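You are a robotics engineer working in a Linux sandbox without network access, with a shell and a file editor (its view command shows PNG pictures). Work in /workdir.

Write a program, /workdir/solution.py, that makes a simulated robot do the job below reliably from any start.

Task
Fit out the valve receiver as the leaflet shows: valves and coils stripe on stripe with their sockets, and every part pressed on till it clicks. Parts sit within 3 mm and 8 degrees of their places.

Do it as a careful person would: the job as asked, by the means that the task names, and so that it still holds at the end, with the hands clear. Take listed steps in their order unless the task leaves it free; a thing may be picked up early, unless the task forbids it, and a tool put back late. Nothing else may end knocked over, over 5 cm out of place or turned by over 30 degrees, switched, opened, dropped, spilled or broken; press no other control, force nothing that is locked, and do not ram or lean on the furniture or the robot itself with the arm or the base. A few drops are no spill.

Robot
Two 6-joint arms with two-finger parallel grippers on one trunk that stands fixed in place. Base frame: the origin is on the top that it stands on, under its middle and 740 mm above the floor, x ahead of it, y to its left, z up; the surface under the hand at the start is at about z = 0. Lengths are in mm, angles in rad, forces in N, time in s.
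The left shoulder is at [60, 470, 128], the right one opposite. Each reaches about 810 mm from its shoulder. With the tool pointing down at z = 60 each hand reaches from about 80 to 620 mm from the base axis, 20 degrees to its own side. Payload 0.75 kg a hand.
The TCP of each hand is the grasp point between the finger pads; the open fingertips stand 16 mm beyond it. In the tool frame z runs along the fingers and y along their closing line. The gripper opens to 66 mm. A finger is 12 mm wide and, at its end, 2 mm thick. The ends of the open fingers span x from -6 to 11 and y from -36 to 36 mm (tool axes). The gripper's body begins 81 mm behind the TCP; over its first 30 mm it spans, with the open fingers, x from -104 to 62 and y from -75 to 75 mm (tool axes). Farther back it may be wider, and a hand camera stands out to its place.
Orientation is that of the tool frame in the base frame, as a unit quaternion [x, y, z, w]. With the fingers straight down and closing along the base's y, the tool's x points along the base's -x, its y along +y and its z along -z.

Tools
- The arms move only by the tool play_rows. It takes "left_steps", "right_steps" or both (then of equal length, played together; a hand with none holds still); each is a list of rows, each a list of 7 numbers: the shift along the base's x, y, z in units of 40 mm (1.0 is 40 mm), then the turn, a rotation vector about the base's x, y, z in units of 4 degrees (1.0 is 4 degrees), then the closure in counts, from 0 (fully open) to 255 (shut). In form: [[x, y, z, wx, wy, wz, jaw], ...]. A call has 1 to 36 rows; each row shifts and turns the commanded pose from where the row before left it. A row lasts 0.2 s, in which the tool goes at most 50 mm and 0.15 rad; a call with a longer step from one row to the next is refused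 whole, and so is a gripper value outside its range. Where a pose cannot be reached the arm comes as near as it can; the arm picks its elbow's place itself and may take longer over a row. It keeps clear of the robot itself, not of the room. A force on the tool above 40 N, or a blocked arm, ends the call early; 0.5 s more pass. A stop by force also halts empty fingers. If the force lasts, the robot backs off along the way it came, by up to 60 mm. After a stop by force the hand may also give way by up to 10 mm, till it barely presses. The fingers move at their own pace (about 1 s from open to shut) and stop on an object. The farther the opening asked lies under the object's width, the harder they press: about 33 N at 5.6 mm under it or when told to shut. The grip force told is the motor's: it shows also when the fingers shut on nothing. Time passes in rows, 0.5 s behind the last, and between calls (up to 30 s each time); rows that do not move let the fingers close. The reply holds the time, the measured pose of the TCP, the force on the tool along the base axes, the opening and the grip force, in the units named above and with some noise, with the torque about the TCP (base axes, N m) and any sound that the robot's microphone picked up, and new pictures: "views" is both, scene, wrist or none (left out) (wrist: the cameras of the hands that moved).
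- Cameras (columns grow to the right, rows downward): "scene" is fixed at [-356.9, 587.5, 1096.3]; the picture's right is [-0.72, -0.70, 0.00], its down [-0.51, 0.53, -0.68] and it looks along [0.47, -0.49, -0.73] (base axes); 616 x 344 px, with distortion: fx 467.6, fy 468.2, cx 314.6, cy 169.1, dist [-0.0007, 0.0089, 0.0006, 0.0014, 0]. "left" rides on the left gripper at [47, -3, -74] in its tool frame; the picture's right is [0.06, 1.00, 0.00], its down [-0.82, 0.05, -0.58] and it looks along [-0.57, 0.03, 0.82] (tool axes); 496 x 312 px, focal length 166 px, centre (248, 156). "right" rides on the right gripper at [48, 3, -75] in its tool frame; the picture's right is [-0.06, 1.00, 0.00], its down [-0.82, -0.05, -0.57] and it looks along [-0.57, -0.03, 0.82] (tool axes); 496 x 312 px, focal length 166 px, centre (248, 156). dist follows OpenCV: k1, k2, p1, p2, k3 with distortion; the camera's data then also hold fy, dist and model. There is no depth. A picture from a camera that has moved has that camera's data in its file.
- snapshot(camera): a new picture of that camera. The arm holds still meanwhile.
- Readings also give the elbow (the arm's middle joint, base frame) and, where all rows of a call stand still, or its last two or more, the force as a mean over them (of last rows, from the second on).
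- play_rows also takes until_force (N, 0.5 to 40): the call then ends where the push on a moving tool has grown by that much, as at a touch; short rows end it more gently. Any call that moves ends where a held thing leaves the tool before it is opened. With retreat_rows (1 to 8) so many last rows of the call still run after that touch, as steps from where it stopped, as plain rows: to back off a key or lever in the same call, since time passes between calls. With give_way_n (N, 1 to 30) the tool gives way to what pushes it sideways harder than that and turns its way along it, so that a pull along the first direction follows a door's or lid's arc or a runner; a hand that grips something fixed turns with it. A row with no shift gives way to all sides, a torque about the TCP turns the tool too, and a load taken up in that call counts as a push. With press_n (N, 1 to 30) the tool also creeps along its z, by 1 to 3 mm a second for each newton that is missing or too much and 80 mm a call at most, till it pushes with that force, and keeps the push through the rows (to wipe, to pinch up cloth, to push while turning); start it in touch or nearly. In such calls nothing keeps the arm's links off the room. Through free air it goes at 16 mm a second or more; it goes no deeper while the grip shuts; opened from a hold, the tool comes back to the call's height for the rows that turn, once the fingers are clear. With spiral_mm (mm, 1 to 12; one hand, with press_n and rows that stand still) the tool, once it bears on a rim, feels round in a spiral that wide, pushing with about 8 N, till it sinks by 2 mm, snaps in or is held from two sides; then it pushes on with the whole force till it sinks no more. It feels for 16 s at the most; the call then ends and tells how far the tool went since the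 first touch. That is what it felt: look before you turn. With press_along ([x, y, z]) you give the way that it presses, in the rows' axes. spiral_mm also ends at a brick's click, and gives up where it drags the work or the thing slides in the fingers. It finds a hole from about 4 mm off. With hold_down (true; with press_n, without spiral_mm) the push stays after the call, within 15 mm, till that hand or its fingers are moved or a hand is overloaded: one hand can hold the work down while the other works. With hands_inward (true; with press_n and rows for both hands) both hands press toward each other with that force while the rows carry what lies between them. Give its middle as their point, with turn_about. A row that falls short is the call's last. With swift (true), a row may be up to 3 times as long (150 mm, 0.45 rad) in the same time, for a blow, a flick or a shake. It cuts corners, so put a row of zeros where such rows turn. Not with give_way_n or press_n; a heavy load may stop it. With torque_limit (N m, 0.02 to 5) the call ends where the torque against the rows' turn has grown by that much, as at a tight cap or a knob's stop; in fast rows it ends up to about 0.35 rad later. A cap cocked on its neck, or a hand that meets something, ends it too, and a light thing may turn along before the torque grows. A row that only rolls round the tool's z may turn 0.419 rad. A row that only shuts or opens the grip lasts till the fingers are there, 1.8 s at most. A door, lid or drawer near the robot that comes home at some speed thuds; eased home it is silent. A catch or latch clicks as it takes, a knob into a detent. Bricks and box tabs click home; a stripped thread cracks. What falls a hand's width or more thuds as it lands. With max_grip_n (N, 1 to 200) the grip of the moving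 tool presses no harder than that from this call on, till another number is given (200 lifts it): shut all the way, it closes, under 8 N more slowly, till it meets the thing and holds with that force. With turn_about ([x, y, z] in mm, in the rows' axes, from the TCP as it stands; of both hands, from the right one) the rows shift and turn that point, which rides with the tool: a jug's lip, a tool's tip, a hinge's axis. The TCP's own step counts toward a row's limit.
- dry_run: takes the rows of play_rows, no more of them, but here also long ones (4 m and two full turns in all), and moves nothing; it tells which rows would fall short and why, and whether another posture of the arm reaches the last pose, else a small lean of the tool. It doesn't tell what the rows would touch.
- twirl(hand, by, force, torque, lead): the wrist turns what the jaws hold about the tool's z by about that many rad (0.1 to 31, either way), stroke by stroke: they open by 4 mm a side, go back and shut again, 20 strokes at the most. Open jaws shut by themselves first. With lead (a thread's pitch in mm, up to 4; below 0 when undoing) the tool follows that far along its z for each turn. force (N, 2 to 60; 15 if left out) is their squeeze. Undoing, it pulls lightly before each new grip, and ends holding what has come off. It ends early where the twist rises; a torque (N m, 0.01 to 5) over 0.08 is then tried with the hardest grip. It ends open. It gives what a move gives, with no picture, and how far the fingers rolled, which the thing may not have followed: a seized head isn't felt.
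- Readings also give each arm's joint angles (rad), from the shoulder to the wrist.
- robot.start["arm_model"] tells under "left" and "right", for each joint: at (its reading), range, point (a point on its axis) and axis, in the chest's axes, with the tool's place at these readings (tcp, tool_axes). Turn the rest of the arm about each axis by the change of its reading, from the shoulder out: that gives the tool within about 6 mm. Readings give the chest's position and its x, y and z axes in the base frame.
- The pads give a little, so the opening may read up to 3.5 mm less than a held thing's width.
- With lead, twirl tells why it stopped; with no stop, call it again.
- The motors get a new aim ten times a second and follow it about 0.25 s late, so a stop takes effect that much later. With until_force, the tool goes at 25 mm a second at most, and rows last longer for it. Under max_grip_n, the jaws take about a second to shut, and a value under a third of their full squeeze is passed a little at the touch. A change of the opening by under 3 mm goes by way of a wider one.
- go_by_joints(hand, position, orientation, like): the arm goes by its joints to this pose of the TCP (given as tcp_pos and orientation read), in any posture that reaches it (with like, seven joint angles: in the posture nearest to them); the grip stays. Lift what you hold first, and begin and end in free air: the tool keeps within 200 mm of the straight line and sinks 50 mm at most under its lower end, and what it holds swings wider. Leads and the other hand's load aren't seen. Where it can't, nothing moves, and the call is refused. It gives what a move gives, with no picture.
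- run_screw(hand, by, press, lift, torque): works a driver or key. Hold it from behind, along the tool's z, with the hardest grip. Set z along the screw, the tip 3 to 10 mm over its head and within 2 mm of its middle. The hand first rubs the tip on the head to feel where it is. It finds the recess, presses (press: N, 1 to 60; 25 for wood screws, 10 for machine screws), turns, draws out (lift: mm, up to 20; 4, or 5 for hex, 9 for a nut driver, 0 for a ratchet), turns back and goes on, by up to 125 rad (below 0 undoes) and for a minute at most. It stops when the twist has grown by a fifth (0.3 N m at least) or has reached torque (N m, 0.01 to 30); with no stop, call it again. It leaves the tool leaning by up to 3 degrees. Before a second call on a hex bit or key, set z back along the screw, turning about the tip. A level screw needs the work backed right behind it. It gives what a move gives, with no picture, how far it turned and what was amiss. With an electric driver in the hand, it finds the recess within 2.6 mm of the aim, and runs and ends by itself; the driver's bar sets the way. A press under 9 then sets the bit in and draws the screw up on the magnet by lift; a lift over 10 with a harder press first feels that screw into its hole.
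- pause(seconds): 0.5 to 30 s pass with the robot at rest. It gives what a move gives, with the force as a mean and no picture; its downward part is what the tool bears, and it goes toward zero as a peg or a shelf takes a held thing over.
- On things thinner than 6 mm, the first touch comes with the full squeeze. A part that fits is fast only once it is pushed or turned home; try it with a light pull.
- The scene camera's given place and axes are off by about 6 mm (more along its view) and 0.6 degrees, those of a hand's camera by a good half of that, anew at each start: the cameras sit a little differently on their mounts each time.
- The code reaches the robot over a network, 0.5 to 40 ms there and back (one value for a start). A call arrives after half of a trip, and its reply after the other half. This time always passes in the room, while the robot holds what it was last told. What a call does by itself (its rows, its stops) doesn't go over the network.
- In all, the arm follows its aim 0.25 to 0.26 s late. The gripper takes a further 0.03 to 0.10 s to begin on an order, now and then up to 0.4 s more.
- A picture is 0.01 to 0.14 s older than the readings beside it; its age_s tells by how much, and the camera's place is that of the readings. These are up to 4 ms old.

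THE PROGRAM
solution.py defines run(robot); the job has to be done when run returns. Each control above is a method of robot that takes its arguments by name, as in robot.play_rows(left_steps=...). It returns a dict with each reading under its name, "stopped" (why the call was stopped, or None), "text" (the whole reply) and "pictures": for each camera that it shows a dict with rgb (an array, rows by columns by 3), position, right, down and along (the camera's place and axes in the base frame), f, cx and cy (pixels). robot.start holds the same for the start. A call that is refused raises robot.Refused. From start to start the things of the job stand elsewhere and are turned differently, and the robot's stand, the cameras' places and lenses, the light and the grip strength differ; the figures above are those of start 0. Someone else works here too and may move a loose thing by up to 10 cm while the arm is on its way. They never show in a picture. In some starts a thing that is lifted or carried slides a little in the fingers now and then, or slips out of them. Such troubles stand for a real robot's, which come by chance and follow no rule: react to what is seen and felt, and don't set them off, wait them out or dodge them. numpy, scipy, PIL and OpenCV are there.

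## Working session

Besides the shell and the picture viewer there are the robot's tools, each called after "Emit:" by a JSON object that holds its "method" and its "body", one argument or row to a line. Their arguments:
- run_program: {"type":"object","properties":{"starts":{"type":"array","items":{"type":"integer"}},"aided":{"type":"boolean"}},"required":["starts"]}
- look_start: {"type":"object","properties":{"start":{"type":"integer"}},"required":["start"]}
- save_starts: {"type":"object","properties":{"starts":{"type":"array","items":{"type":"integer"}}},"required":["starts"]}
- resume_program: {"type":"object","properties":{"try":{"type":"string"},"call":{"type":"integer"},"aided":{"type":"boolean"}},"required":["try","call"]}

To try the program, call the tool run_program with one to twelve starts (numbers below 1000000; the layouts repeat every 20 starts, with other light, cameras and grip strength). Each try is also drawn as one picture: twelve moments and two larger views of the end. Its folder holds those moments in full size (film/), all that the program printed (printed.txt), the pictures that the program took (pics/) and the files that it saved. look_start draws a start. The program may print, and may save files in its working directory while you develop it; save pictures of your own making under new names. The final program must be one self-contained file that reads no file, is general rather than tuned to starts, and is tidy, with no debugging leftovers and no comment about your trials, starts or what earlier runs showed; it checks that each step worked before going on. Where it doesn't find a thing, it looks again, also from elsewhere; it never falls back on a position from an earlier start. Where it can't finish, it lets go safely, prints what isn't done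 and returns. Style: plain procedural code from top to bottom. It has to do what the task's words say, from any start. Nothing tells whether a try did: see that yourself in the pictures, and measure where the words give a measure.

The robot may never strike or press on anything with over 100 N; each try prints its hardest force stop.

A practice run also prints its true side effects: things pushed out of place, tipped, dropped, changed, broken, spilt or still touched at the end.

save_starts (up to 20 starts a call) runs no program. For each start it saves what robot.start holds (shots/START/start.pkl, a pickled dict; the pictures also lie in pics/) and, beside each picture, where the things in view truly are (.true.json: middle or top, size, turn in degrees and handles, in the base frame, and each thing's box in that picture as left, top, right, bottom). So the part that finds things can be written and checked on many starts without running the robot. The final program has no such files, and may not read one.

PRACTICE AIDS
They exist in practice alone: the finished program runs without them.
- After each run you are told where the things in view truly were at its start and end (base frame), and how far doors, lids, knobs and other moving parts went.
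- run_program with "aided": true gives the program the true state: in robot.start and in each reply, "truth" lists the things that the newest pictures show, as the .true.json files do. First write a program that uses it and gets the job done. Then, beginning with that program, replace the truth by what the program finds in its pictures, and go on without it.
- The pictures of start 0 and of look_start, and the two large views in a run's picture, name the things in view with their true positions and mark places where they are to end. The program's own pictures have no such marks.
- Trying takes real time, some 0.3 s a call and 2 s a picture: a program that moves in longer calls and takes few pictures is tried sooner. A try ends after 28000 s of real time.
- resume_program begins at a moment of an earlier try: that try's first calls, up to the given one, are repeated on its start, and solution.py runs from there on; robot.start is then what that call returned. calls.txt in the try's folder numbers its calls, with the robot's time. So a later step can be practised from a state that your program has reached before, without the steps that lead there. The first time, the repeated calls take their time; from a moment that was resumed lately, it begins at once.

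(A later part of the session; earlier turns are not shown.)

```bash
cd /workdir; cat src/70_handling.py
```

```text
# ---------------------------------------------------------------- picking up, putting down and pressing home

TOUCH, STEADY_PULL = 6.0, 26.0
# where to try for a hole next, forwards and sideways from where it is seen
SEARCH = ((0, 0), (0, 0), (2.5, 0), (-2.5, 0), (0, 1.5), (0, -1.5))


def note(*words):
    pass


def offset(hand, aim):
    """How the held part, or else the tool, lies against where the tool's pose aim would put it."""
    return difference(tool(hand) @ hand.grip, aim @ hand.grip)


def come_down(hand, goal, tolerance, sway=5.0):
    """Brings the tool over goal within the tolerance, a little above it. Tells whether that worked."""
    for attempt in range(6):
        if not swoop(hand, raised(goal, 4 if attempt else 8), sway):
            return False
        off = offset(hand, goal)
        note("swoop", off[3:], np.degrees(off[:3]), hand.idle)
        if max(np.hypot(*off[3:5]) / tolerance, off[5] / 14, np.linalg.norm(off[:3]) / 0.03) < 1 + 0.2 * attempt:
            return True
    return False


def lower(hand, goal, slack):
    """Goes on down to within slack of goal's height, unless something bears the hand. Returns the height left."""
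    above = offset(hand, goal)[5]
    for _ in range(14):
        if above < slack:
            break
        if above > 28:
            step = 12
            slide(hand, raised(goal, above - step), 6.0)
        else:
            step = np.clip(0.8 * above, 2.5, 6)
            nudge(hand, [move(-UP * step / 2)] * 2 + [STILL])
        before, above = above, offset(hand, goal)[5]
        note("lower", offset(hand, goal)[3:], push(hand))
        if push(hand) > TOUCH and before - above < 0.6 * step or world.reading["stopped"]:
            break
    return above


def rock(hand, step, radius, twist):
    """Nudges the held part by step while its foot goes round a circle and it twists about the upright."""
    a = np.radians(np.arange(0, 360, 60))
    circle = np.c_[0 * a, 0 * a, twist * np.sin(a), radius * np.cos(a), radius * np.sin(a), 0 * a]
    nudge(hand, np.diff(np.vstack([STILL, circle, STILL]), axis=0) + step / 7,
          turn_about=list(tool(hand)[:3, :3] @ hand.grip[:3, 3]))


def bearing(hand, force):
    """The step about the held part's foot by which the soft arm pulls it upwards with this much more force."""
    slope = jacobian(hand.side, read_joints(hand))
    slope[3:] += np.cross(slope[:3].T, tool(hand)[:3, :3] @ hand.grip[:3, 3]).T
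    return slope @ (slope[5] * force / JOINT_STIFFNESS)


def bear(hand, start, force, radius):
    """Pulls upwards with this much more force while keeping the part in line with start. Returns the step made."""
    step = bearing(hand, force) - 0.4 * offset(hand, start) * [1, 1, 1, 1, 1, 0]
    rock(hand, step, radius, 0.025 * radius)
    return step


def feel_in(hand, aim, inside):
    """Lowers the held part, and rubs it round lightly if it is borne too soon. Tells whether it got below inside."""
    lower(hand, aim, min(inside - 2, 4))
    for rub in range(3):
        off = offset(hand, aim)
        if off[5] < inside or off[5] > 28 or clicked():
            break
        step = bearing(hand, np.clip(push(hand) - TOUCH - 1, -3, 3)) - off * [0.5, 0.5, 0, 0.7, 0.7, 0]
        rock(hand, step, 2 + rub, 0.07 + 0.035 * rub)
        note("rub", offset(hand, aim)[3:], np.degrees(offset(hand, aim)[:3]), push(hand))
    return offset(hand, aim)[5] < inside


def clicked():
    heard = [sound for sound in world.sounds if any(word in sound for word in ("snap", "click", "pop"))]
    return bool(heard) and "pop" not in heard[-1]


def push_home(hand, force):
    """Rocks the part down until it clicks or the push is this hard. If it jams, a light grip lets it right itself."""
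    start, strain = tool(hand), 0
    for _ in range(7):
        if clicked() or push(hand) > force or offset(hand, start)[5] < -12 or world.reading["stopped"]:
            break
        strain += bear(hand, start, -3.5, 1.5)
        note("push", offset(hand, start)[3:], np.degrees(offset(hand, start)[:3]), push(hand), world.sounds)
    if not clicked() and force < 15:
        nudge(hand, [STILL] * 5, max_grip_n=3)
        note("loose", offset(hand, start)[3:], np.degrees(offset(hand, start)[:3]), push(hand), world.sounds)
    if push(hand) > TOUCH / 2:
        rock(hand, offset(hand, start) - strain + bearing(hand, 2), 0, 0)


def press_on(hand, aim):
    """Pushes the part home, taking a fresh grip after each push. Tells whether it clicked and stayed so when let go."""
    seated, width = aim @ hand.grip, opening(hand) + 8
    for force in (12, 14, 20):
        push_home(hand, force)
        set_opening(hand, width)
        note("opened", offset(hand, aim)[3:], world.sounds)
        if clicked():
            return True
        set_opening(hand, 0)
        hand.grip = inverse(tool(hand)) @ seated
        if opening(hand) < width - 14:
            break
    return False


def lift_off(hand):
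    """Draws the gripped part upwards, and if it is caught, out with a steady pull that is too weak to lift the board.
    Tells whether it came free."""
    start, strain = tool(hand), move(20 * UP)
    nudge(hand, [strain / 2] * 2 + [STILL])
    for _ in range(22):
        note("lift", offset(hand, start)[3:], push(hand))
        if offset(hand, start)[5] > 4 and push(hand) > -13 or world.reading["stopped"]:
            return True
        strain += bear(hand, start, np.clip(push(hand) + STEADY_PULL, -8, 8), 0)
        if push(hand) < 6 - STEADY_PULL:
            take_reply(robot.pause(seconds=8))
    rock(hand, offset(hand, start) - strain, 0, 0)
    return False


def roomiest(ground, kind, m, width):
    """The opening, and the tool's pose at or just above m, that leave the fingers the most room."""
    options = [(min(width + more, FULL_OPENING), raised(m, lift * kind.bite), penalty + 3 * lift)
               for more, penalty in ((32, 0), (WIDE, 0.7), (12, 2.2), (NARROW, 5)) for lift in (0, 0.15, 0.3, 0.45)]
    return min(options, key=lambda option: ROOM_COST[hand_room(ground, option[1], option[0])] + option[2])[:2]


def look_before(hand, ground, m):
    """Takes the open hand to where its camera overlooks the grasp m. Tells whether it got there."""
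    poses = [raised(m @ shift(10, 0, -back), lift) for lift in (0, 25, 50) for back in (60, 85)]
    poses = np.concatenate([poses, tool_at(hand, ladder(hand, joints_for(hand, m))[3:])])
    good = (leeway(joints_for(hand, poses)) > 0.01) & (hand_room(ground, poses, FULL_OPENING) >= 4)
    hand.jaw = 0.0
    return good.any() and travel(hand, ground, poses[good.argmax()])


def still_there(part, hand):
    """Looks at the part. Tells whether it lies about as it was thought to."""
    before = part.pose
    part.lost = not see_part(part, look(hand)) and not part.trusted
    change = difference(part.pose, before)
    note("seen", change[3:], np.degrees(change[:3]), "stripe", part.evidence.max(), np.degrees(part.stripe), part.ends)
    return not part.lost and np.linalg.norm(change[3:]) < 9 and np.linalg.norm(change[:3]) < 0.3


def let_go(hand, width):
    """Opens the fingers and lifts the hand clear."""
    part = hand.held
    set_opening(hand, width)
    hand.held, hand.grip, part.hand, part.views = None, np.eye(4), None, []
    rise(hand, terrain())


def lose(hand):
    """Lets go of a part that has slipped out of the fingers or will not stay as it is, to be looked for."""
    part = hand.held
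    part.pose, part.lost = tool(hand) @ hand.grip, True
    part.pose[2, 3] = 0
    let_go(hand, FULL_OPENING)


def check_grip(hand):
    """Looks how the part lies in the fingers. Returns the view, or None if the part has slipped out."""
    view = look(hand)
    narrowest = min(width for _, width in hand.held.kind.holds)
    if opening(hand) < 0.4 * narrowest or world.reading[hand.side + "_grasp_force"] < 8:
        lose(hand)
        return None
    view.shows_part = see_grip(hand, view)
    note("grip", view.quality, opening(hand), hand.grip[:3, 3], hand.grip[:3, 2], "stripe", hand.held.evidence.max(), np.degrees(hand.held.stripe))
    return view


def pick_up(part, choice):
    """Grips the part and lifts it. Tells whether it hangs in the fingers."""
    hand, ground = choice.hand, terrain([part])
    width, goal = roomiest(ground, part.kind, part.pose @ choice.approach, choice.passing)
    hand.jaw = jaw_count(width)
    if not travel(hand, terrain(), raised(goal, 28)) or not still_there(part, hand):
        return False
    width, goal = roomiest(ground, part.kind, part.pose @ choice.approach, choice.passing)
    hand.jaw, part.trusted = jaw_count(width), False
    note("pick", "open", width, "pose", part.pose[:3, 3], part.pose[:3, 2])
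    sway = 5 if lies(part.pose) else np.clip((width - choice.passing) / 2 - 5, 0, 5)
    if not come_down(hand, goal, 1.8, sway) or lower(hand, goal, 1) > 1 + 0.4 * part.kind.bite:
        rise(hand, terrain())
        return False
    grip = inverse(choice.grasp) @ choice.approach @ inverse(tool(hand)) @ part.pose
    set_opening(hand, 0)
    hand.held, part.hand = part, hand
    hand.grip = shift(0, -apply(grip, apply(choice.grasp, PAD) * UP)[1], 0) @ grip
    note("shut", opening(hand), "expected", choice.width)
    if not choice.width - 6 < opening(hand) < choice.width + 4 or not lift_off(hand):
        let_go(hand, width)
        return False
    rise(hand, ground)
    return check_grip(hand) is not None


def line_up(hand, ground, view, poses, entry, tolerance):
    """Brings the held part just over the nearest of these poses. Returns the tool's pose that would put it there, going
    by the view, or None if it cannot be done."""
    nearest = poses[((tool(hand) @ hand.grip)[:3, :3] * poses[:, :3, :3]).sum((1, 2)).argmax()]
    aim = tool_at(hand, view.joints) @ inverse(frame_of(view, True)) @ nearest @ inverse(hand.grip)
    free = hand_room(ground, raised(aim, 6), opening(hand)) > 0 and leeway(joints_for(hand, aim)) > -0.02
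    note("line up", aim, free)
    return aim if free and view.shows_part and come_down(hand, raised(aim, entry + 2), tolerance) else None


def put_down(hand, ground, m):
    """Sets the held part down in the pose m, which may be in a ring. Tells whether that worked."""
    part, entry = hand.held, 0 if lies(m) else height_at(ground[..., 0], m[:3, 3]) - m[2, 3]
    if not travel(hand, ground, raised(m, entry + 24) @ inverse(hand.grip)):
        return False
    for _ in range(3):
        view = check_grip(hand)
        aim = view and line_up(hand, ground, view, m[None], entry, 1.5 if entry else 4)
        if aim is None:
            return False
        if feel_in(hand, aim, 6) and lower(hand, aim, 1) < 5:
            note("down", offset(hand, aim)[3:], np.degrees(offset(hand, aim)[:3]), push(hand))
            part.pose = shift(*offset(hand, aim)[3:5] * (not entry), 0) @ m
            let_go(hand, roomiest(ground, part.kind, aim, part.kind.widest)[0])
            return True
        slide(hand, raised(aim, entry + 18), 8.0)
    return False


def lay_aside(hand):
    """Sets the held part down on any free place, however it lies in the fingers."""
    ground = terrain()
    points = np.vstack([apply(hand.grip, hand.held.kind.points), finger_points(FULL_OPENING)])
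    for spot in free_spots(ground, 40, 10):
        for heading in (0, 45, -45, 90, -90):
            m = pose(leaning(heading, 0), spot + UP * points[:, 2].max())
            if hand_room(ground, raised(m, 2), FULL_OPENING) > 2 and travel(hand, ground, raised(m, 20)):
                swoop(hand, raised(m, 12), 0)
                lower(hand, m, 1)
                return lose(hand)
    lose(hand)


def leave_seated(hand, ground, seated):
    """Lets go of the part that has been pressed home, and looks whether it stays in this pose."""
    part = hand.held
    part.pose, world.sounds = seated, []
    let_go(hand, roomiest(ground, part.kind, tool(hand), part.kind.widest - 2)[0])
    see_part(part, look(hand))
    note("left", difference(part.pose, seated)[3:], np.degrees(difference(part.pose, seated)[:3]))
    part.lost = any("pop" in sound for sound in world.sounds)
    if not part.lost and np.linalg.norm(middle_of(part) - apply(seated, UP * part.kind.length / 2)) < 7:
        part.pose, part.seated = seated, True


def press_home(hand, ground, seat):
    """Fits the held part into its seat and lets go of it, or else keeps it in the hand."""
    part, kind, barred = hand.held, hand.held.kind, 0
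    poses = seat_poses(part, seat) @ inverse(hand.grip)
    if not travel(hand, ground, raised(poses[fitting_cost([hand], ground, kind, poses, seat)[0].argmin()], kind.entry + 22)):
        return
    for forwards, sideways in SEARCH:
        view = check_grip(hand)
        if view is None or kind.stripe and not stripe_seen(part):
            return
        across = tool(hand)[:3, 1] * [1, 1, 0]
        place = shift(*sideways * across + forwards * np.cross(across, UP)) @ seat
        aim = line_up(hand, ground, view, seat_poses(part, place), kind.entry, 1.0)
        if aim is None:
            return
        world.sounds = []
        seated = pose((aim @ hand.grip)[:3, :3], seat[:3, 3])
        if feel_in(hand, aim, min(kind.entry - 3.5, 7.5)):
            if press_on(hand, aim):
                return leave_seated(hand, ground, seated)
            if not lift_off(hand):
                return lose(hand)
        barred += offset(hand, aim)[5] > 60
        slide(hand, raised(aim, kind.entry + 18), 8.0)
        if barred == 2:  # only the closed end of a can is borne so high
            hand.grip = hand.grip @ end_for_end(kind)
            return
```

```bash
cd /workdir; cat src/90_run.py src/60_planning.py; cat dev/dbg.py
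```

```text
# ---------------------------------------------------------------- the job

STUCK = 70.0


def seat_of(step):
    _, place, height = STEPS[step]
    return world.board @ pose(rz(-np.pi / 2), (*place, height))


def steps_for(part):
    return [step for step, (name, _, _) in enumerate(STEPS) if name == part.kind.name]


def loose_parts():
    return [part for part in world.parts if not part.seated and not part.lost]


def carry_on(hand, plan, may_fit):
    """Brings the held part to its seat or, failing that, to a resting place."""
    part = hand.held
    if abs(wrap(part.stripe - plan.stripe)) > 0.2:
        plan = make_plan(part, plan.seat, plan.ground)
    for _ in range(5):
        target = choose_target(hand, plan, may_fit and (stripe_seen(part) or not part.kind.stripe))
        note("target", target.cost, target.fits, target.pose[:3, 3], target.pose[:3, 2])
        if target.cost >= NEVER:
            break
        if target.fits:
            press_home(hand, terrain(), plan.seat)
            may_fit = False
        elif not put_down(hand, terrain(), target.pose):
            plan.resting[np.linalg.norm(plan.rests[:, :3, 3] - target.pose[:3, 3], axis=1) < 1] += 20
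        if not hand.held or check_grip(hand) is None:
            return
    lay_aside(hand)


def move_part(part, plan, may_fit):
    """Picks the part up once, and fits it or puts it down where it is better placed."""
    choice = choose_grasp(part, plan, terrain([part]), may_fit)
    hand = choice.hand
    note("choice", part.kind.name, choice.cost, hand.side, part.pose @ choice.approach, apply(choice.grasp, PAD)[2])
    park(other_hand(hand), terrain())
    if look_before(hand, terrain(), part.pose @ choice.approach):
        if not still_there(part, hand) or may_fit and abs(wrap(part.stripe - plan.stripe)) > 0.25:
            return
        if pick_up(part, choice):
            part.failures = []
            return carry_on(hand, plan, may_fit)
    part.failures.append((hand.side, choice.grasp))


def clear_ahead(step):
    """Moves those parts out that will be hard to get at once the parts before them are fitted."""
    for _ in range(5):
        find_lost()
        urgent = []
        for part in loose_parts():
            last = steps_for(part)[-1]
            fitted = [s for k in range(step, last) for s in placed(seat_of(k), KINDS[STEPS[k][0]].hull)]
            later = terrain([other for other in loose_parts() if steps_for(other)[-1] <= last], fitted)
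            grasps = grasp_set(part.kind)
            if not fitted or access_cost(list(world.hands.values()), later, part.kind, part.pose @ grasps.poses,
                                         passing_width(part.kind, part.pose, grasps.width)).min() < 4:
                continue
            plan = make_plan(part, seat_of(last), terrain([part], fitted))
            cost = choose_grasp(part, plan, terrain([part]), False).cost
            if cost < min(choose_grasp(part, plan, later, True).cost - 3, STUCK):
                urgent.append((cost, part, plan))
        if not urgent:
            return
        note("early")
        move_part(*min(urgent, key=lambda option: option[0])[1:], False)


def make_room(part, plan, cost):
    """Moves a neighbour away if that makes the part much easier to take. Tells whether there was one."""
    place = part.pose[:3, 3]
    near = [other for other in loose_parts() if other is not part and np.linalg.norm(other.pose[:3, 3] - place) < 190]
    near.sort(key=lambda other: np.linalg.norm(other.pose[:3, 3] - place))
    for group in [[other] for other in near] + [near]:
        if choose_grasp(part, plan, terrain([part] + group), True).cost < min(cost - 14, STUCK):
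            for other in group:
                ground = terrain([other], [cone(place[0], place[1], 0, 100, 90, 90)])
                other_plan = make_plan(other, seat_of(steps_for(other)[-1]), ground)
                if choose_grasp(other, other_plan, terrain([other]), False).cost < STUCK:
                    note("make room")
                    move_part(other, other_plan, False)
                    return True
    return False


def fit_step(step):
    """Fits one part of the leaflet. Tells whether that worked."""
    searches = 0
    for _ in range(24):
        find_lost()
        options = [(choose_grasp(part, plan, plan.ground, True).cost, part, plan) for part in loose_parts()
                   if step in steps_for(part) for plan in [make_plan(part, seat_of(step), terrain([part]))]]
        cost, part, plan = min(options, key=lambda option: option[0], default=(NEVER, None, None))
        if part and cost > 30 and make_room(part, plan, cost):
            continue
        if cost < NEVER:
            move_part(part, plan, True)
            if part.seated:
                return True
        elif searches < 2:
            searches += 1
            if part:
                part.lost = True
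            else:
                search_everywhere()
        else:
            break
    return False


def fit_out(done):
    """Takes the leaflet's steps in order, noting those that are done. Nothing goes over an empty seat."""
    for step, (name, place, _) in enumerate(STEPS):
        if all(earlier in done for earlier in range(step) if STEPS[earlier][1] == place):
            clear_ahead(step)
            note("STEP", step, name)
            if fit_step(step):
                done.append(step)


def run(given_robot):
    global robot
    robot, done = given_robot, []
    take_reply(robot.start)
    try:
        if get_to_know_the_place():
            fit_out(done)
    except robot.Refused as refusal:
        print("The robot refused a call:", refusal)
    for hand in world.hands.values():
        if hand.held:
            lay_aside(hand)
        park(hand, terrain())
    undone = [name for step, (name, _, _) in enumerate(STEPS) if step not in done]
    print("Not fitted: " + ", ".join(undone) if undone else "Every part is pressed home.")
# ---------------------------------------------------------------- planning grasps and regrasps

HEADINGS = np.arange(0, 360, 15)
SPINS = pose(rz(np.radians(HEADINGS)))
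SLANTS = (-100, -80, -62, -45, -25, 0, 12, 22, 32, 42, 52, 62, 72, 82, 94, 108, 122, 138)
SKEWS = (0, -14, 14, -27, 27)
NEVER = 1000.0
ROOM_COST = np.array([NEVER, 20, 7, 3, 1, 0])
WIDE, NARROW = 18.0, 7.0
PAD = np.array([4.0, 0, 16])


def grasp_set(kind):
    """The tool's poses in the part's frame, by heading and by slant and height, and what each of the latter costs."""
    poses, choices = [], []
    skin_points = np.vstack([skin(s, 3) for s in kind.hull])
    for height, width in kind.holds:
        for slant in SLANTS:
            sine, cosine = np.abs([np.sin(np.radians(slant)), np.cos(np.radians(slant))])
            beyond = np.clip((kind.bite - 6 * cosine) / sine, -1, 3 + 6 * sine ** 2) if sine > 0.5 else 3
            m = pose(leaning(90, slant), UP * height) @ shift(*UP * beyond - PAD)
            x, y, z = apply(inverse(m), skin_points).T
            low, high, gap = (np.interp(-z, -FINGER[:, 0], FINGER[:, i]) for i in (1, 2, 3))
            pinched = (z < 16) & (x > low) & (x < high) & (np.abs(y) > width / 2 + gap + 1.1)
            if not pinched.any() and distance(HAND_BODY, np.c_[x, y, z]).min() > 9:
                poses.append(pose(rz(-np.pi / 2)) @ m)
                choices.append((slant, height, width))
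    slant, height, width = np.array(choices).T
    cost = 2.5 * (slant < 0) + 1.0 * (np.abs(slant) > 100) + np.zeros((len(HEADINGS), 1))
    cost[HEADINGS % kind.turn_step != 0] = NEVER
    return Record(poses=SPINS[:, None] @ np.array(poses), slant=slant, height=height, width=width, cost=cost)


def access_cost(hands, ground, kind, poses, width, lift=38):
    """What it costs each of the hands to come down on these tool poses from lift above, round a part this wide."""
    costs = np.full((len(hands),) + poses.shape[:-2], NEVER)
    level = (np.abs(poses[..., 2, 1]) < (0.55 if kind.turn_step < 90 else 0.3)) & (poses[..., 2, 2] < -0.1)
    some, width = poses[level], np.broadcast_to(width, level.shape)[level]
    found = np.zeros((len(hands), len(some))) + 16 * some[:, 2, 1] ** 2
    for cost, hand in zip(found, hands):
        q, above = joints_for(hand, some), joints_for(hand, raised(some, lift))
        spare = np.minimum(leeway(q), leeway(above))
        smooth = np.abs(above - q).max(-1) < 0.3 + lift / 150
        clear = margins_kept(ground, forearm_points(hand, q), 50) == len(MARGINS)
        cost += np.where((spare > 0.02) & smooth & clear, 14 * np.maximum(0.25 - spare, 0), NEVER)
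        cost += 0.6 * np.abs(q[:, 3]) + 0.2 * np.abs(q[:, 5]) + 1.5 * np.maximum(1.2 - q[:, 2], 0)
    usable = (found < NEVER).any(0)
    some, width = some[usable], width[usable]
    room = ROOM_COST[hand_room(ground, some, width + WIDE)]
    tight = room > 3
    room[tight] = np.minimum(room[tight], 3 + ROOM_COST[hand_room(ground, raised(some[tight], 0.45 * kind.bite),
                                                                  width[tight] + NARROW)])
    found[:, usable] += room
    costs[:, level] = np.minimum(found, NEVER)
    return costs


def passing_width(kind, m, width):
    """The width that the fingers must clear on their way down to a grip this wide on a part at m."""
    return np.where(lies(m), width, kind.widest)


def seat_poses(part, seat):
    """The poses of the part's frame in which it sits rightly in this seat."""
    return seat @ pose(rz(-part.stripe)) @ SPINS[::part.kind.symmetry // 15]


def fitting_cost(hands, ground, kind, poses, seat):
    """What it costs to fit a part that is held with the tool at these poses: low, slanted, in sight of the stripe."""
    slant = np.degrees(np.arctan2(-poses[..., 2, 0], -poses[..., 2, 2]))
    height = apply(poses, PAD)[..., 2] - seat[2, 3]
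    cost = 0.08 * np.abs(slant - kind.best_slant) + 0.12 * np.abs(height - kind.best_height) + NEVER * (slant < -8)
    if kind.stripe:
        aside = np.degrees(np.arccos(np.clip(poses[..., :3, 1] @ -seat[:3, 0], -1, 1)))
        cost = cost + (aside / 32) ** 2 + NEVER * (aside > 56)
    return np.minimum(cost + access_cost(hands, ground, kind, poses, kind.widest - 6, kind.entry + 32), NEVER)


def free_spots(ground, radius, count):
    """Flat places of this radius beside the chassis, well spread and as roomy as can be."""
    heights = np.ascontiguousarray(ground[..., 0])
    disc = cv2.getStructuringElement(cv2.MORPH_ELLIPSE, (2 * int(radius / CELL) + 1,) * 2)
    flat = (cv2.dilate(heights, disc) - cv2.erode(heights, disc) < 1) & (heights < BOARD_TOP + 1)
    room = cv2.distanceTransform(np.uint8(heights < BOARD_TOP + 4), cv2.DIST_L2, 3) * CELL
    places = np.dstack(np.meshgrid(np.arange(-240, 150, 10), np.arange(-320, 321, 10))).reshape(-1, 2)
    places, handy = places + world.board[:2, 3], -0.05 * np.abs(places[:, 0] + 110)
    merit = np.where(height_at(flat, places), np.minimum(height_at(room, places), 75), 0) + handy
    spots = []
    while len(spots) < count and merit.max() > radius:
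        best = places[merit.argmax()]
        spots.append(np.r_[best, height_at(heights, best)])
        merit[np.linalg.norm(places - best, axis=1) < 75] = 0
    return spots


def resting_poses(ground, kind):
    """Poses in which a part of this kind can be put down, and for each a cost by its spin about its own axis."""
    poses, costs = [], []
    if kind.stripe:
        rings = apply(world.board, [(x, y, RING_FOOT) for x, y in RINGS])
        poses += [shift(*ring) for ring in rings if height_at(ground, ring)[MARGINS.index(24) + 1] < RING_TOP + 1]
    elif kind.pins < 1:
        poses += [shift(*spot) for spot in free_spots(ground, 24, 12)]
    costs += [np.full(len(HEADINGS), 8.0)] * len(poses)
    for spot in free_spots(ground, kind.length / 2 + 14, 4) if kind.length > kind.widest else ():
        for heading in np.radians(HEADINGS[::3]):
            poses.append(pose(rz(heading) @ rx(np.pi / 2), spot + UP * kind.lying) @ shift(0, 0, -kind.length / 2))
            costs.append(np.where(HEADINGS % (180 if kind.turn_step == 90 else 15), NEVER, 13.0))
    return np.array(poses).reshape(-1, 4, 4), np.array(costs).reshape(-1, len(HEADINGS))


def make_plan(part, seat, ground):
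    """What it costs to get the part into the seat from each grasp: at once, and by putting it down on the way."""
    kind, hands, spins = part.kind, list(world.hands.values()), np.arange(len(HEADINGS))
    grasps = grasp_set(kind)
    fitting = fitting_cost(hands, ground, kind, seat_poses(part, seat)[0] @ grasps.poses, seat)
    fitting = np.min([np.roll(fitting, -k, 1) for k in spins[::kind.symmetry // 15]], 0)
    rests, rest_costs = resting_poses(ground, kind)
    access = [access_cost(hands, ground, kind, m @ grasps.poses, passing_width(kind, m, grasps.width)) for m in rests]
    access = np.float32(access).reshape((-1,) + fitting.shape)[:, :, (spins[:, None] + spins) % len(spins)]
    by_resting = NEVER
    for _ in range(3):
        held = np.float32(np.minimum(fitting, by_resting) + grasps.cost)
        resting = np.minimum((access + held[:, None]).min((1, 3, 4)), 80)
        if kind.stripe:
            resting = 0.5 * resting + 0.25 * (np.roll(resting, 1, 1) + np.roll(resting, -1, 1))
        resting = resting + rest_costs
        by_resting = (access + np.float32(resting)[:, None, :, None, None]).min((0, 2), initial=NEVER)
    return Record(grasps=grasps, fitting=fitting, by_resting=by_resting, rests=rests, resting=resting, seat=seat,
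                  ground=ground, stripe=part.stripe)


def choose_grasp(part, plan, ground, may_fit):
    """The best way to begin: its cost, its hand, the tool's pose in the part's frame, and the part's width there.
    The fingers may come askew to a lying part, which turns as they shut."""
    hands, grasps, kind = list(world.hands.values()), plan.grasps, part.kind
    onward = grasps.cost + np.minimum(plan.by_resting, plan.fitting + NEVER * (not may_fit))
    for side, grasp in part.failures:
        onward[list(world.hands).index(side)] += 6 * np.exp(-np.abs(grasps.poses - grasp)[..., :3, :3].sum((-1, -2)))
    best, middles = None, pose(position=np.outer(grasps.height, UP))
    for skew in SKEWS if lies(part.pose) else SKEWS[:1]:
        poses = middles @ pose(turn(part.pose[2, :3] * np.radians(skew))) @ inverse(middles) @ grasps.poses
        width = passing_width(kind, part.pose, grasps.width) / np.cos(np.radians(skew)) + 0.15 * abs(skew)
        costs = access_cost(hands, ground, kind, part.pose @ poses, width) + onward + 0.25 * abs(skew)
        hand, heading, choice = np.unravel_index(costs.argmin(), costs.shape)
        if best is None or costs.min() < best.cost:
            best = Record(cost=costs.min(), hand=hands[hand], approach=poses[heading, choice], passing=width[choice],
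                          grasp=grasps.poses[heading, choice], width=grasps.width[choice])
    return best


def choose_target(hand, plan, may_fit):
    """The best way on with the part in the hand: its cost, the pose to bring it to, and whether that is its seat."""
    part, grasp, ground = hand.held, inverse(hand.grip), plan.ground
    seats, rests = seat_poses(part, plan.seat), (plan.rests[:, None] @ SPINS).reshape(-1, 4, 4)
    fitting = fitting_cost([hand], ground, part.kind, seats @ grasp, plan.seat)[0] + NEVER * (not may_fit)
    resting = access_cost([hand], ground, part.kind, rests @ grasp, part.kind.widest)[0] + plan.resting.ravel()
    targets = np.concatenate([seats, rests])
    costs = np.r_[fitting, resting] + np.linalg.norm(targets[:, :3, 3] - tool(hand)[:3, 3], axis=1) / 400
    return Record(cost=costs.min(), pose=targets[costs.argmin()], fits=costs.argmin() < len(seats))


import pickle,time,os,sys,traceback
np.set_printoptions(precision=1,suppress=True,linewidth=200)
cv2.setNumThreads(1)
OUT=open('notes.txt','w');CALLS=open('replies.pkl','wb');LIMIT=1050
def desc(M): return '(%d,%d,%d h%d l%d r%d)'%(*M[:3,3],np.degrees(np.arctan2(-M[0,1],M[1,1])),np.degrees(np.arctan2(-M[2,0],-M[2,2])),np.degrees(np.arcsin(M[2,1])))
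def fmt(w):
    if isinstance(w,np.ndarray): return desc(w) if w.shape==(4,4) else '['+' '.join(('%.2f' if abs(np.linalg.norm(w)-1)<1e-6 else '%.1f')%x for x in w)+']'
    if isinstance(w,(float,np.floating)): return '%.2f'%w
    if isinstance(w,(list,tuple)): return '['+' '.join(fmt(x) for x in w if not (isinstance(x,str) and x==''))+']'
    return str(w)
def note(*w): print('%d %.0f'%(robot.n,world.reading['time']),*map(fmt,w),file=OUT,flush=True)
class Log:
    def __init__(s,r): s.r=r;s.start=r.start;s.Refused=r.Refused;s.n=0
    def __getattr__(s,n):
        def f(**k):
            if s.n>LIMIT: raise RuntimeError('call limit')
            r=getattr(s.r,n)(**k);s.n+=1
            pickle.dump((s.n,n,sys._getframe(1).f_back.f_back.f_code.co_name,{a:np.float32(b) for a,b in k.items() if a!='camera'},{a:b for a,b in r.items() if a not in('pictures','text','truth')}),CALLS);CALLS.flush()
            if r.get('stopped') or r.get('heard'): note('!!',n,r.get('stopped'),r.get('heard'))
            return r
        return f
def TRUE(): return shift(374,-64,0)@inverse(world.board)
_look=look;NV=[0]
def look(hand):
    v=_look(hand);v.truth=world.reading.get('truth') or [];v.n=robot.n;k=hand.held
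    d=dict(n=robot.n,rgb=cv2.imencode('.png',v.image.astype(np.uint8))[1],board=world.board,camera=v.camera,q=v.quality,side=hand.side,mount=v.mount,width=opening(hand),joints=v.joints,errors=hand.errors,truth=v.truth,tool=tool(hand),by=sys._getframe(1).f_code.co_name+'/'+sys._getframe(2).f_code.co_name,
           held=k and (k.kind.name,hand.grip,k.stripe),parts=[(p.kind.name,p.pose,p.stripe,p.seated,bool(p.hand)) for p in world.parts])
    with open('views%d.pkl'%(NV[0]//100),'ab') as f: pickle.dump(d,f)
    NV[0]+=1
    if k:
        c=apply(TRUE()@tool(hand)@hand.grip,UP*k.kind.length/2);T=[t for t in v.truth if t['name']==k.kind.name]
        if T: t=min(T,key=lambda t:np.linalg.norm(c-t['centre']));note('   true held',np.array(t['centre'])-c,t['yaw'],t['tilt'])
    return v
_run=run
def run(r):
    t0=time.time()
    try: _run(Log(r))
    except Exception: traceback.print_exc(file=OUT);print(traceback.format_exc()[-400:])
    note('END');print('real %.0f cpu %.0f calls %d views %d seated %d'%(time.time()-t0,time.process_time(),robot.n,NV[0],sum(p.seated for p in world.parts)))
```

Emit:
{"method": "run_program", "body": {
  "starts": [46,47,48,49,50,63],
  "aided": true
}}

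```text
start 46: the program ran to its end; ended at 1075 s after 615 calls; force stops 0; side effects: none; picture: runs/021_start46/film.png
truly, at the start (base frame, mm): small valve middle [207.0, 5.0, 21.0], turned -55.0 degrees; small valve middle [228.0, 154.0, 24.0], turned -92.0 degrees; tall valve middle [174.0, -310.0, 21.0], turned -62.0 degrees; black metal valve middle [477.0, -373.0, 42.0], turned 13.0 degrees; red coil middle [98.0, -216.0, 16.0], turned 171.0 degrees; green coil middle [331.0, -288.0, 25.0], turned -17.0 degrees; blue crystal middle [530.0, -295.0, 14.0], turned -66.0 degrees; yellow crystal middle [154.0, -257.0, 5.0], turned -7.0 degrees; screening can middle [430.0, 190.0, 56.0], turned -108.0 degrees; fluted knob middle [134.0, 153.0, 11.0], turned 137.0 degrees; screening can middle [522.0, 108.0, 56.0], turned -99.0 degrees; fluted knob middle [222.0, -93.0, 20.0], turned 89.0 degrees; orange t-shirt middle [278.0, 398.0, 51.0], its own corners (two of the hem, then the upper outer ends) [[279.0, 484.0, 1.0], [250.0, 446.0, 2.0], [187.0, 320.0, 1.0], [207.0, 464.0, 1.0]], the middle of its top edge [241.0, 344.0, 77.0], 11% lying open; green t-shirt middle [329.0, -518.0, 42.0], its own corners (two of the hem, then the upper outer ends) [[293.0, -397.0, 2.0], [195.0, -551.0, 11.0], [266.0, -576.0, 11.0], [343.0, -464.0, 1.0]], the middle of its top edge [277.0, -623.0, 8.0], 12% lying open; folded blue t-shirt middle [582.0, 387.0, 29.0], turned -89.0 degrees; folded blue t-shirt middle [588.0, 394.0, 10.0], turned -91.0 degrees
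truly, at the end (base frame, mm): tall valve middle [372.0, -50.0, 117.0], turned -88.0 degrees; black metal valve middle [366.0, -120.0, 103.0], turned -91.0 degrees; red coil middle [432.0, -12.0, 101.0], turned -89.0 degrees; green coil middle [374.0, 20.0, 101.0], turned -89.0 degrees; blue crystal middle [312.0, -24.0, 81.0], turned 89.0 degrees; yellow crystal middle [312.0, -80.0, 81.0], turned 90.0 degrees; screening can middle [432.0, -76.0, 106.0], turned -164.0 degrees; fluted knob middle [316.0, -164.0, 76.0], turned 48.0 degrees; screening can middle [432.0, 52.0, 106.0], turned -68.0 degrees; fluted knob middle [316.0, 48.0, 76.0], turned 92.0 degrees; orange t-shirt middle [278.0, 398.0, 51.0], its own corners (two of the hem, then the upper outer ends) [[279.0, 484.0, 1.0], [250.0, 446.0, 2.0], [187.0, 320.0, 1.0], [207.0, 464.0, 1.0]], the middle of its top edge [241.0, 344.0, 77.0], 11% lying open; green t-shirt middle [329.0, -518.0, 42.0], its own corners (two of the hem, then the upper outer ends) [[293.0, -397.0, 2.0], [195.0, -551.0, 11.0], [266.0, -576.0, 11.0], [343.0, -464.0, 1.0]], the middle of its top edge [277.0, -623.0, 8.0], 12% lying open; grey caddy middle [319.0, 688.0, 21.0], turned -90.0 degrees; folded blue t-shirt middle [582.0, 387.0, 29.0], turned -89.0 degrees; folded blue t-shirt middle [588.0, 394.0, 10.0], turned -91.0 degrees; receiver chassis middle [374.0, -64.0, 65.0], turned -90.0 degrees
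Every part is pressed home.
real 982 cpu 133 calls 615 views 125 seated 12

start 47: the program ran to its end; ended at 1169 s after 628 calls; force stops 0; side effects: none; picture: runs/021_start47/film.png
truly, at the start (base frame, mm): small valve middle [183.0, -43.0, 41.0], turned -48.0 degrees; small valve middle [222.0, 184.0, 24.0], turned 140.0 degrees; tall valve middle [239.0, -168.0, 30.0], turned 64.0 degrees; black metal valve middle [489.0, -271.0, 25.0], turned -77.0 degrees; red coil middle [524.0, 9.0, 24.0], turned 118.0 degrees; green coil middle [184.0, -272.0, 40.0], turned -45.0 degrees; blue crystal middle [353.0, -397.0, 8.0], turned -3.0 degrees; yellow crystal middle [490.0, -335.0, 14.0], turned 131.0 degrees; screening can middle [497.0, 158.0, 56.0], turned 178.0 degrees; fluted knob middle [171.0, 77.0, 11.0], turned 130.0 degrees; screening can middle [520.0, 74.0, 56.0], turned 120.0 degrees; fluted knob middle [291.0, 175.0, 20.0], turned 26.0 degrees; orange t-shirt middle [278.0, 398.0, 51.0], its own corners (two of the hem, then the upper outer ends) [[279.0, 484.0, 1.0], [250.0, 446.0, 2.0], [187.0, 320.0, 1.0], [207.0, 464.0, 1.0]], the middle of its top edge [241.0, 344.0, 77.0], 11% lying open; green t-shirt middle [329.0, -518.0, 42.0], its own corners (two of the hem, then the upper outer ends) [[293.0, -397.0, 2.0], [195.0, -551.0, 11.0], [266.0, -576.0, 11.0], [343.0, -465.0, 1.0]], the middle of its top edge [277.0, -623.0, 8.0], 12% lying open; grey caddy middle [319.0, 688.0, 21.0], turned -90.0 degrees; receiver chassis middle [374.0, -64.0, 65.0], turned -90.0 degrees
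truly, at the end (base frame, mm): tall valve middle [371.0, -50.0, 117.0], turned -89.0 degrees; black metal valve middle [365.0, -120.0, 103.0], turned -89.0 degrees; red coil middle [431.0, -12.0, 101.0], turned -89.0 degrees; green coil middle [373.0, 20.0, 101.0], turned -89.0 degrees; blue crystal middle [311.0, -24.0, 81.0], turned 90.0 degrees; yellow crystal middle [311.0, -80.0, 81.0], turned 90.0 degrees; screening can middle [431.0, 52.0, 106.0], turned 158.0 degrees; fluted knob middle [315.0, 48.0, 76.0], turned 115.0 degrees; screening can middle [431.0, -76.0, 106.0], turned 173.0 degrees; fluted knob middle [316.0, -164.0, 76.0], turned -6.0 degrees; orange t-shirt middle [278.0, 398.0, 51.0], its own corners (two of the hem, then the upper outer ends) [[279.0, 484.0, 1.0], [250.0, 446.0, 2.0], [187.0, 320.0, 1.0], [207.0, 464.0, 1.0]], the middle of its top edge [241.0, 344.0, 77.0], 11% lying open; green t-shirt middle [329.0, -518.0, 42.0], its own corners (two of the hem, then the upper outer ends) [[293.0, -397.0, 2.0], [195.0, -551.0, 11.0], [266.0, -576.0, 11.0], [343.0, -465.0, 1.0]], the middle of its top edge [277.0, -623.0, 8.0], 12% lying open; folded blue t-shirt middle [582.0, 387.0, 29.0], turned -89.0 degrees; folded blue t-shirt middle [588.0, 394.0, 10.0], turned -91.0 degrees; receiver chassis middle [373.0, -64.0, 65.0], turned -90.0 degrees
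Every part is pressed home.
real 1044 cpu 186 calls 628 views 157 seated 12

start 48: the program ran to its end; ended at 1685 s after 850 calls; force stops 0; side effects: none; picture: runs/021_start48/film.png
truly, at the start (base frame, mm): small valve middle [214.0, 49.0, 22.0], turned 92.0 degrees; small valve middle [240.0, -139.0, 24.0], turned -59.0 degrees; tall valve middle [506.0, -148.0, 30.0], turned -87.0 degrees; black metal valve middle [300.0, -316.0, 24.0], turned -178.0 degrees; red coil middle [195.0, -21.0, 40.0], turned 114.0 degrees; green coil middle [418.0, -357.0, 23.0], turned 165.0 degrees; blue crystal middle [535.0, -379.0, 5.0], turned 67.0 degrees; yellow crystal middle [244.0, -314.0, 14.0], turned -55.0 degrees; screening can middle [278.0, 125.0, 56.0], turned -125.0 degrees; fluted knob middle [133.0, 37.0, 11.0], turned -34.0 degrees; screening can middle [472.0, 122.0, 56.0], turned -90.0 degrees; fluted knob middle [205.0, 245.0, 11.0], turned -62.0 degrees; orange t-shirt middle [278.0, 398.0, 51.0], its own corners (two of the hem, then the upper outer ends) [[279.0, 484.0, 1.0], [250.0, 446.0, 2.0], [187.0, 320.0, 1.0], [207.0, 464.0, 1.0]], the middle of its top edge [241.0, 344.0, 77.0], 11% lying open; folded blue t-shirt middle [582.0, 387.0, 29.0], turned -89.0 degrees; receiver chassis middle [374.0, -64.0, 65.0], turned -90.0 degrees; green t-shirt middle [329.0, -518.0, 42.0], its own corners (two of the hem, then the upper outer ends) [[293.0, -397.0, 2.0], [195.0, -551.0, 11.0], [266.0, -576.0, 11.0], [343.0, -464.0, 1.0]], the middle of its top edge [277.0, -623.0, 8.0], 12% lying open
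truly, at the end (base frame, mm): tall valve middle [415.0, -266.0, 34.0], turned -109.0 degrees; black metal valve middle [366.0, -120.0, 103.0], turned -90.0 degrees; red coil middle [432.0, -12.0, 101.0], turned -88.0 degrees; green coil middle [374.0, 20.0, 101.0], turned -89.0 degrees; blue crystal middle [312.0, -24.0, 81.0], turned 90.0 degrees; yellow crystal middle [312.0, -80.0, 81.0], turned 88.0 degrees; screening can middle [432.0, -76.0, 106.0], turned -156.0 degrees; fluted knob middle [316.0, -164.0, 76.0], turned -167.0 degrees; screening can middle [432.0, 52.0, 106.0], turned -71.0 degrees; fluted knob middle [316.0, 48.0, 76.0], turned 147.0 degrees; orange t-shirt middle [278.0, 398.0, 51.0], its own corners (two of the hem, then the upper outer ends) [[279.0, 484.0, 1.0], [250.0, 446.0, 2.0], [187.0, 320.0, 1.0], [207.0, 464.0, 1.0]], the middle of its top edge [241.0, 344.0, 77.0], 11% lying open; green t-shirt middle [329.0, -518.0, 42.0], its own corners (two of the hem, then the upper outer ends) [[293.0, -397.0, 2.0], [195.0, -551.0, 11.0], [266.0, -576.0, 11.0], [343.0, -464.0, 1.0]], the middle of its top edge [277.0, -623.0, 8.0], 12% lying open; grey caddy middle [319.0, 688.0, 21.0], turned -90.0 degrees; folded blue t-shirt middle [582.0, 387.0, 29.0], turned -89.0 degrees; folded blue t-shirt middle [588.0, 394.0, 10.0], turned -91.0 degrees; receiver chassis middle [374.0, -64.0, 65.0], turned -90.0 degrees
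Not fitted: tall valve
real 1420 cpu 310 calls 850 views 243 seated 11

start 49: the program ran to its end; ended at 1209 s after 661 calls; force stops 0; side effects: none; picture: runs/021_start49/film.png
truly, at the start (base frame, mm): small valve middle [221.0, 74.0, 24.0], turned 25.0 degrees; small valve middle [523.0, -78.0, 24.0], turned 40.0 degrees; tall valve middle [500.0, -347.0, 30.0], turned -119.0 degrees; black metal valve middle [187.0, -257.0, 42.0], turned -52.0 degrees; red coil middle [308.0, -331.0, 25.0], turned -174.0 degrees; green coil middle [402.0, -263.0, 25.0], turned -27.0 degrees; blue crystal middle [203.0, 30.0, 10.0], turned -14.0 degrees; yellow crystal middle [174.0, -94.0, 5.0], turned -22.0 degrees; screening can middle [613.0, 182.0, 47.0], turned 8.0 degrees; fluted knob middle [110.0, 133.0, 11.0], turned 99.0 degrees; screening can middle [508.0, 7.0, 56.0], turned -62.0 degrees; fluted knob middle [247.0, -37.0, 20.0], turned -14.0 degrees; receiver chassis middle [374.0, -64.0, 65.0], turned -90.0 degrees; blue work board middle [374.0, -64.0, 13.0], turned -90.0 degrees; orange t-shirt middle [278.0, 398.0, 51.0], its own corners (two of the hem, then the upper outer ends) [[279.0, 484.0, 1.0], [250.0, 446.0, 2.0], [187.0, 320.0, 1.0], [208.0, 464.0, 1.0]], the middle of its top edge [241.0, 344.0, 77.0], 11% lying open; receiver leaflet middle [660.0, -69.0, 133.0], turned -90.0 degrees
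truly, at the end (base frame, mm): tall valve middle [372.0, -50.0, 117.0], turned -89.0 degrees; black metal valve middle [366.0, -120.0, 103.0], turned -88.0 degrees; red coil middle [432.0, -12.0, 101.0], turned -89.0 degrees; green coil middle [374.0, 20.0, 101.0], turned -88.0 degrees; blue crystal middle [202.0, 30.0, 9.0], turned -11.0 degrees; yellow crystal middle [312.0, -80.0, 81.0], turned 91.0 degrees; screening can middle [432.0, 52.0, 106.0], turned 23.0 degrees; fluted knob middle [316.0, -164.0, 76.0], turned -23.0 degrees; screening can middle [432.0, -76.0, 106.0], turned -92.0 degrees; fluted knob middle [316.0, 48.0, 76.0], turned -44.0 degrees; orange t-shirt middle [278.0, 398.0, 51.0], its own corners (two of the hem, then the upper outer ends) [[279.0, 484.0, 1.0], [250.0, 446.0, 2.0], [187.0, 320.0, 1.0], [208.0, 464.0, 1.0]], the middle of its top edge [241.0, 344.0, 77.0], 11% lying open; green t-shirt middle [328.0, -518.0, 42.0], its own corners (two of the hem, then the upper outer ends) [[292.0, -397.0, 2.0], [195.0, -551.0, 11.0], [265.0, -576.0, 11.0], [342.0, -465.0, 1.0]], the middle of its top edge [277.0, -623.0, 8.0], 12% lying open; grey caddy middle [319.0, 688.0, 21.0], turned -90.0 degrees; folded blue t-shirt middle [583.0, 387.0, 29.0], turned -89.0 degrees; folded blue t-shirt middle [588.0, 393.0, 10.0], turned -91.0 degrees; receiver chassis middle [374.0, -64.0, 65.0], turned -90.0 degrees
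Not fitted: blue crystal
real 1091 cpu 166 calls 661 views 156 seated 11

start 50: the program ran to its end; ended at 1464 s after 744 calls; force stops 0; side effects: none; picture: runs/021_start50/film.png
truly, at the start (base frame, mm): small valve middle [501.0, 128.0, 24.0], turned 100.0 degrees; small valve middle [220.0, 201.0, 23.0], turned 66.0 degrees; tall valve middle [485.0, -351.0, 30.0], turned -18.0 degrees; black metal valve middle [544.0, -333.0, 42.0], turned 88.0 degrees; red coil middle [222.0, -13.0, 24.0], turned 82.0 degrees; green coil middle [313.0, -382.0, 16.0], turned -131.0 degrees; blue crystal middle [404.0, -355.0, 14.0], turned 127.0 degrees; yellow crystal middle [231.0, 28.0, 14.0], turned 95.0 degrees; screening can middle [519.0, 3.0, 56.0], turned 155.0 degrees; fluted knob middle [351.0, 252.0, 11.0], turned -159.0 degrees; screening can middle [437.0, 155.0, 56.0], turned -172.0 degrees; fluted knob middle [222.0, -78.0, 20.0], turned -68.0 degrees; receiver chassis middle [374.0, -64.0, 65.0], turned -90.0 degrees; blue work board middle [374.0, -64.0, 13.0], turned -90.0 degrees; orange t-shirt middle [278.0, 398.0, 51.0], its own corners (two of the hem, then the upper outer ends) [[279.0, 484.0, 1.0], [250.0, 446.0, 2.0], [187.0, 320.0, 1.0], [208.0, 464.0, 1.0]], the middle of its top edge [241.0, 344.0, 77.0], 11% lying open; receiver leaflet middle [659.0, -64.0, 133.0], turned -90.0 degrees
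truly, at the end (base frame, mm): tall valve middle [372.0, -50.0, 117.0], turned -88.0 degrees; black metal valve middle [544.0, -333.0, 42.0], turned 88.0 degrees; red coil middle [432.0, -12.0, 101.0], turned -89.0 degrees; green coil middle [374.0, 20.0, 101.0], turned -90.0 degrees; blue crystal middle [312.0, -24.0, 81.0], turned 88.0 degrees; yellow crystal middle [312.0, -80.0, 81.0], turned 90.0 degrees; screening can middle [432.0, -76.0, 106.0], turned 157.0 degrees; fluted knob middle [316.0, -164.0, 76.0], turned 66.0 degrees; screening can middle [432.0, 52.0, 106.0], turned -157.0 degrees; fluted knob middle [316.0, 48.0, 76.0], turned -69.0 degrees; orange t-shirt middle [278.0, 398.0, 51.0], its own corners (two of the hem, then the upper outer ends) [[279.0, 484.0, 1.0], [250.0, 446.0, 2.0], [187.0, 320.0, 1.0], [208.0, 464.0, 1.0]], the middle of its top edge [241.0, 344.0, 77.0], 11% lying open; green t-shirt middle [328.0, -518.0, 42.0], its own corners (two of the hem, then the upper outer ends) [[292.0, -397.0, 2.0], [195.0, -550.0, 11.0], [265.0, -576.0, 11.0], [342.0, -465.0, 1.0]], the middle of its top edge [277.0, -623.0, 8.0], 12% lying open; grey caddy middle [319.0, 688.0, 21.0], turned -90.0 degrees; folded blue t-shirt middle [583.0, 387.0, 29.0], turned -89.0 degrees; folded blue t-shirt middle [588.0, 393.0, 10.0], turned -91.0 degrees; receiver chassis middle [374.0, -64.0, 65.0], turned -90.0 degrees
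Not fitted: black metal valve
real 1296 cpu 216 calls 744 views 191 seated 11

start 63: the program ran to its end; ended at 1341 s after 720 calls; force stops 0; side effects: none; picture: runs/021_start63/film.png
truly, at the start (base frame, mm): small valve middle [267.0, 129.0, 24.0], turned -82.0 degrees; small valve middle [204.0, -5.0, 21.0], turned 79.0 degrees; tall valve middle [237.0, -411.0, 22.0], turned 115.0 degrees; red coil middle [480.0, -252.0, 52.0], turned 154.0 degrees; green coil middle [327.0, -324.0, 25.0], turned 29.0 degrees; blue crystal middle [192.0, -119.0, 5.0], turned 179.0 degrees; yellow crystal middle [531.0, -252.0, 14.0], turned -140.0 degrees; screening can middle [508.0, 53.0, 56.0], turned 168.0 degrees; fluted knob middle [85.0, 167.0, 11.0], turned 66.0 degrees; screening can middle [515.0, -119.0, 56.0], turned 148.0 degrees; fluted knob middle [553.0, 176.0, 11.0], turned -96.0 degrees; receiver chassis middle [374.0, -64.0, 65.0], turned -90.0 degrees; blue work board middle [374.0, -64.0, 13.0], turned -90.0 degrees; green t-shirt middle [328.0, -518.0, 42.0], its own corners (two of the hem, then the upper outer ends) [[291.0, -397.0, 3.0], [195.0, -551.0, 11.0], [265.0, -576.0, 11.0], [342.0, -465.0, 1.0]], the middle of its top edge [277.0, -623.0, 8.0], 12% lying open; receiver leaflet middle [666.0, -81.0, 133.0], turned -91.0 degrees; orange t-shirt middle [278.0, 398.0, 51.0], its own corners (two of the hem, then the upper outer ends) [[279.0, 484.0, 1.0], [250.0, 446.0, 2.0], [187.0, 320.0, 1.0], [208.0, 464.0, 1.0]], the middle of its top edge [241.0, 344.0, 77.0], 11% lying open
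truly, at the end (base frame, mm): tall valve middle [372.0, -50.0, 117.0], turned -88.0 degrees; black metal valve middle [366.0, -120.0, 103.0], turned -90.0 degrees; red coil middle [432.0, -12.0, 101.0], turned -89.0 degrees; green coil middle [374.0, 20.0, 101.0], turned -88.0 degrees; blue crystal middle [312.0, -24.0, 81.0], turned 90.0 degrees; yellow crystal middle [312.0, -80.0, 81.0], turned 90.0 degrees; screening can middle [432.0, 52.0, 106.0], turned -134.0 degrees; fluted knob middle [316.0, 48.0, 76.0], turned 77.0 degrees; screening can middle [432.0, -77.0, 107.0], turned 145.0 degrees; fluted knob middle [315.0, -164.0, 76.0], turned -154.0 degrees; orange t-shirt middle [278.0, 398.0, 51.0], its own corners (two of the hem, then the upper outer ends) [[279.0, 484.0, 1.0], [250.0, 446.0, 2.0], [187.0, 320.0, 1.0], [208.0, 464.0, 1.0]], the middle of its top edge [241.0, 344.0, 77.0], 11% lying open; green t-shirt middle [331.0, -517.0, 40.0], its own corners (two of the hem, then the upper outer ends) [[292.0, -397.0, 2.0], [194.0, -550.0, 11.0], [266.0, -575.0, 11.0], [342.0, -465.0, 1.0]], the middle of its top edge [277.0, -623.0, 8.0], 12% lying open; grey caddy middle [319.0, 688.0, 21.0], turned -90.0 degrees; folded blue t-shirt middle [583.0, 387.0, 29.0], turned -89.0 degrees; receiver chassis middle [374.0, -64.0, 65.0], turned -90.0 degrees; folded blue t-shirt middle [588.0, 393.0, 10.0], turned -91.0 degrees
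Every part is pressed home.
real 1295 cpu 178 calls 720 views 167 seated 12
```

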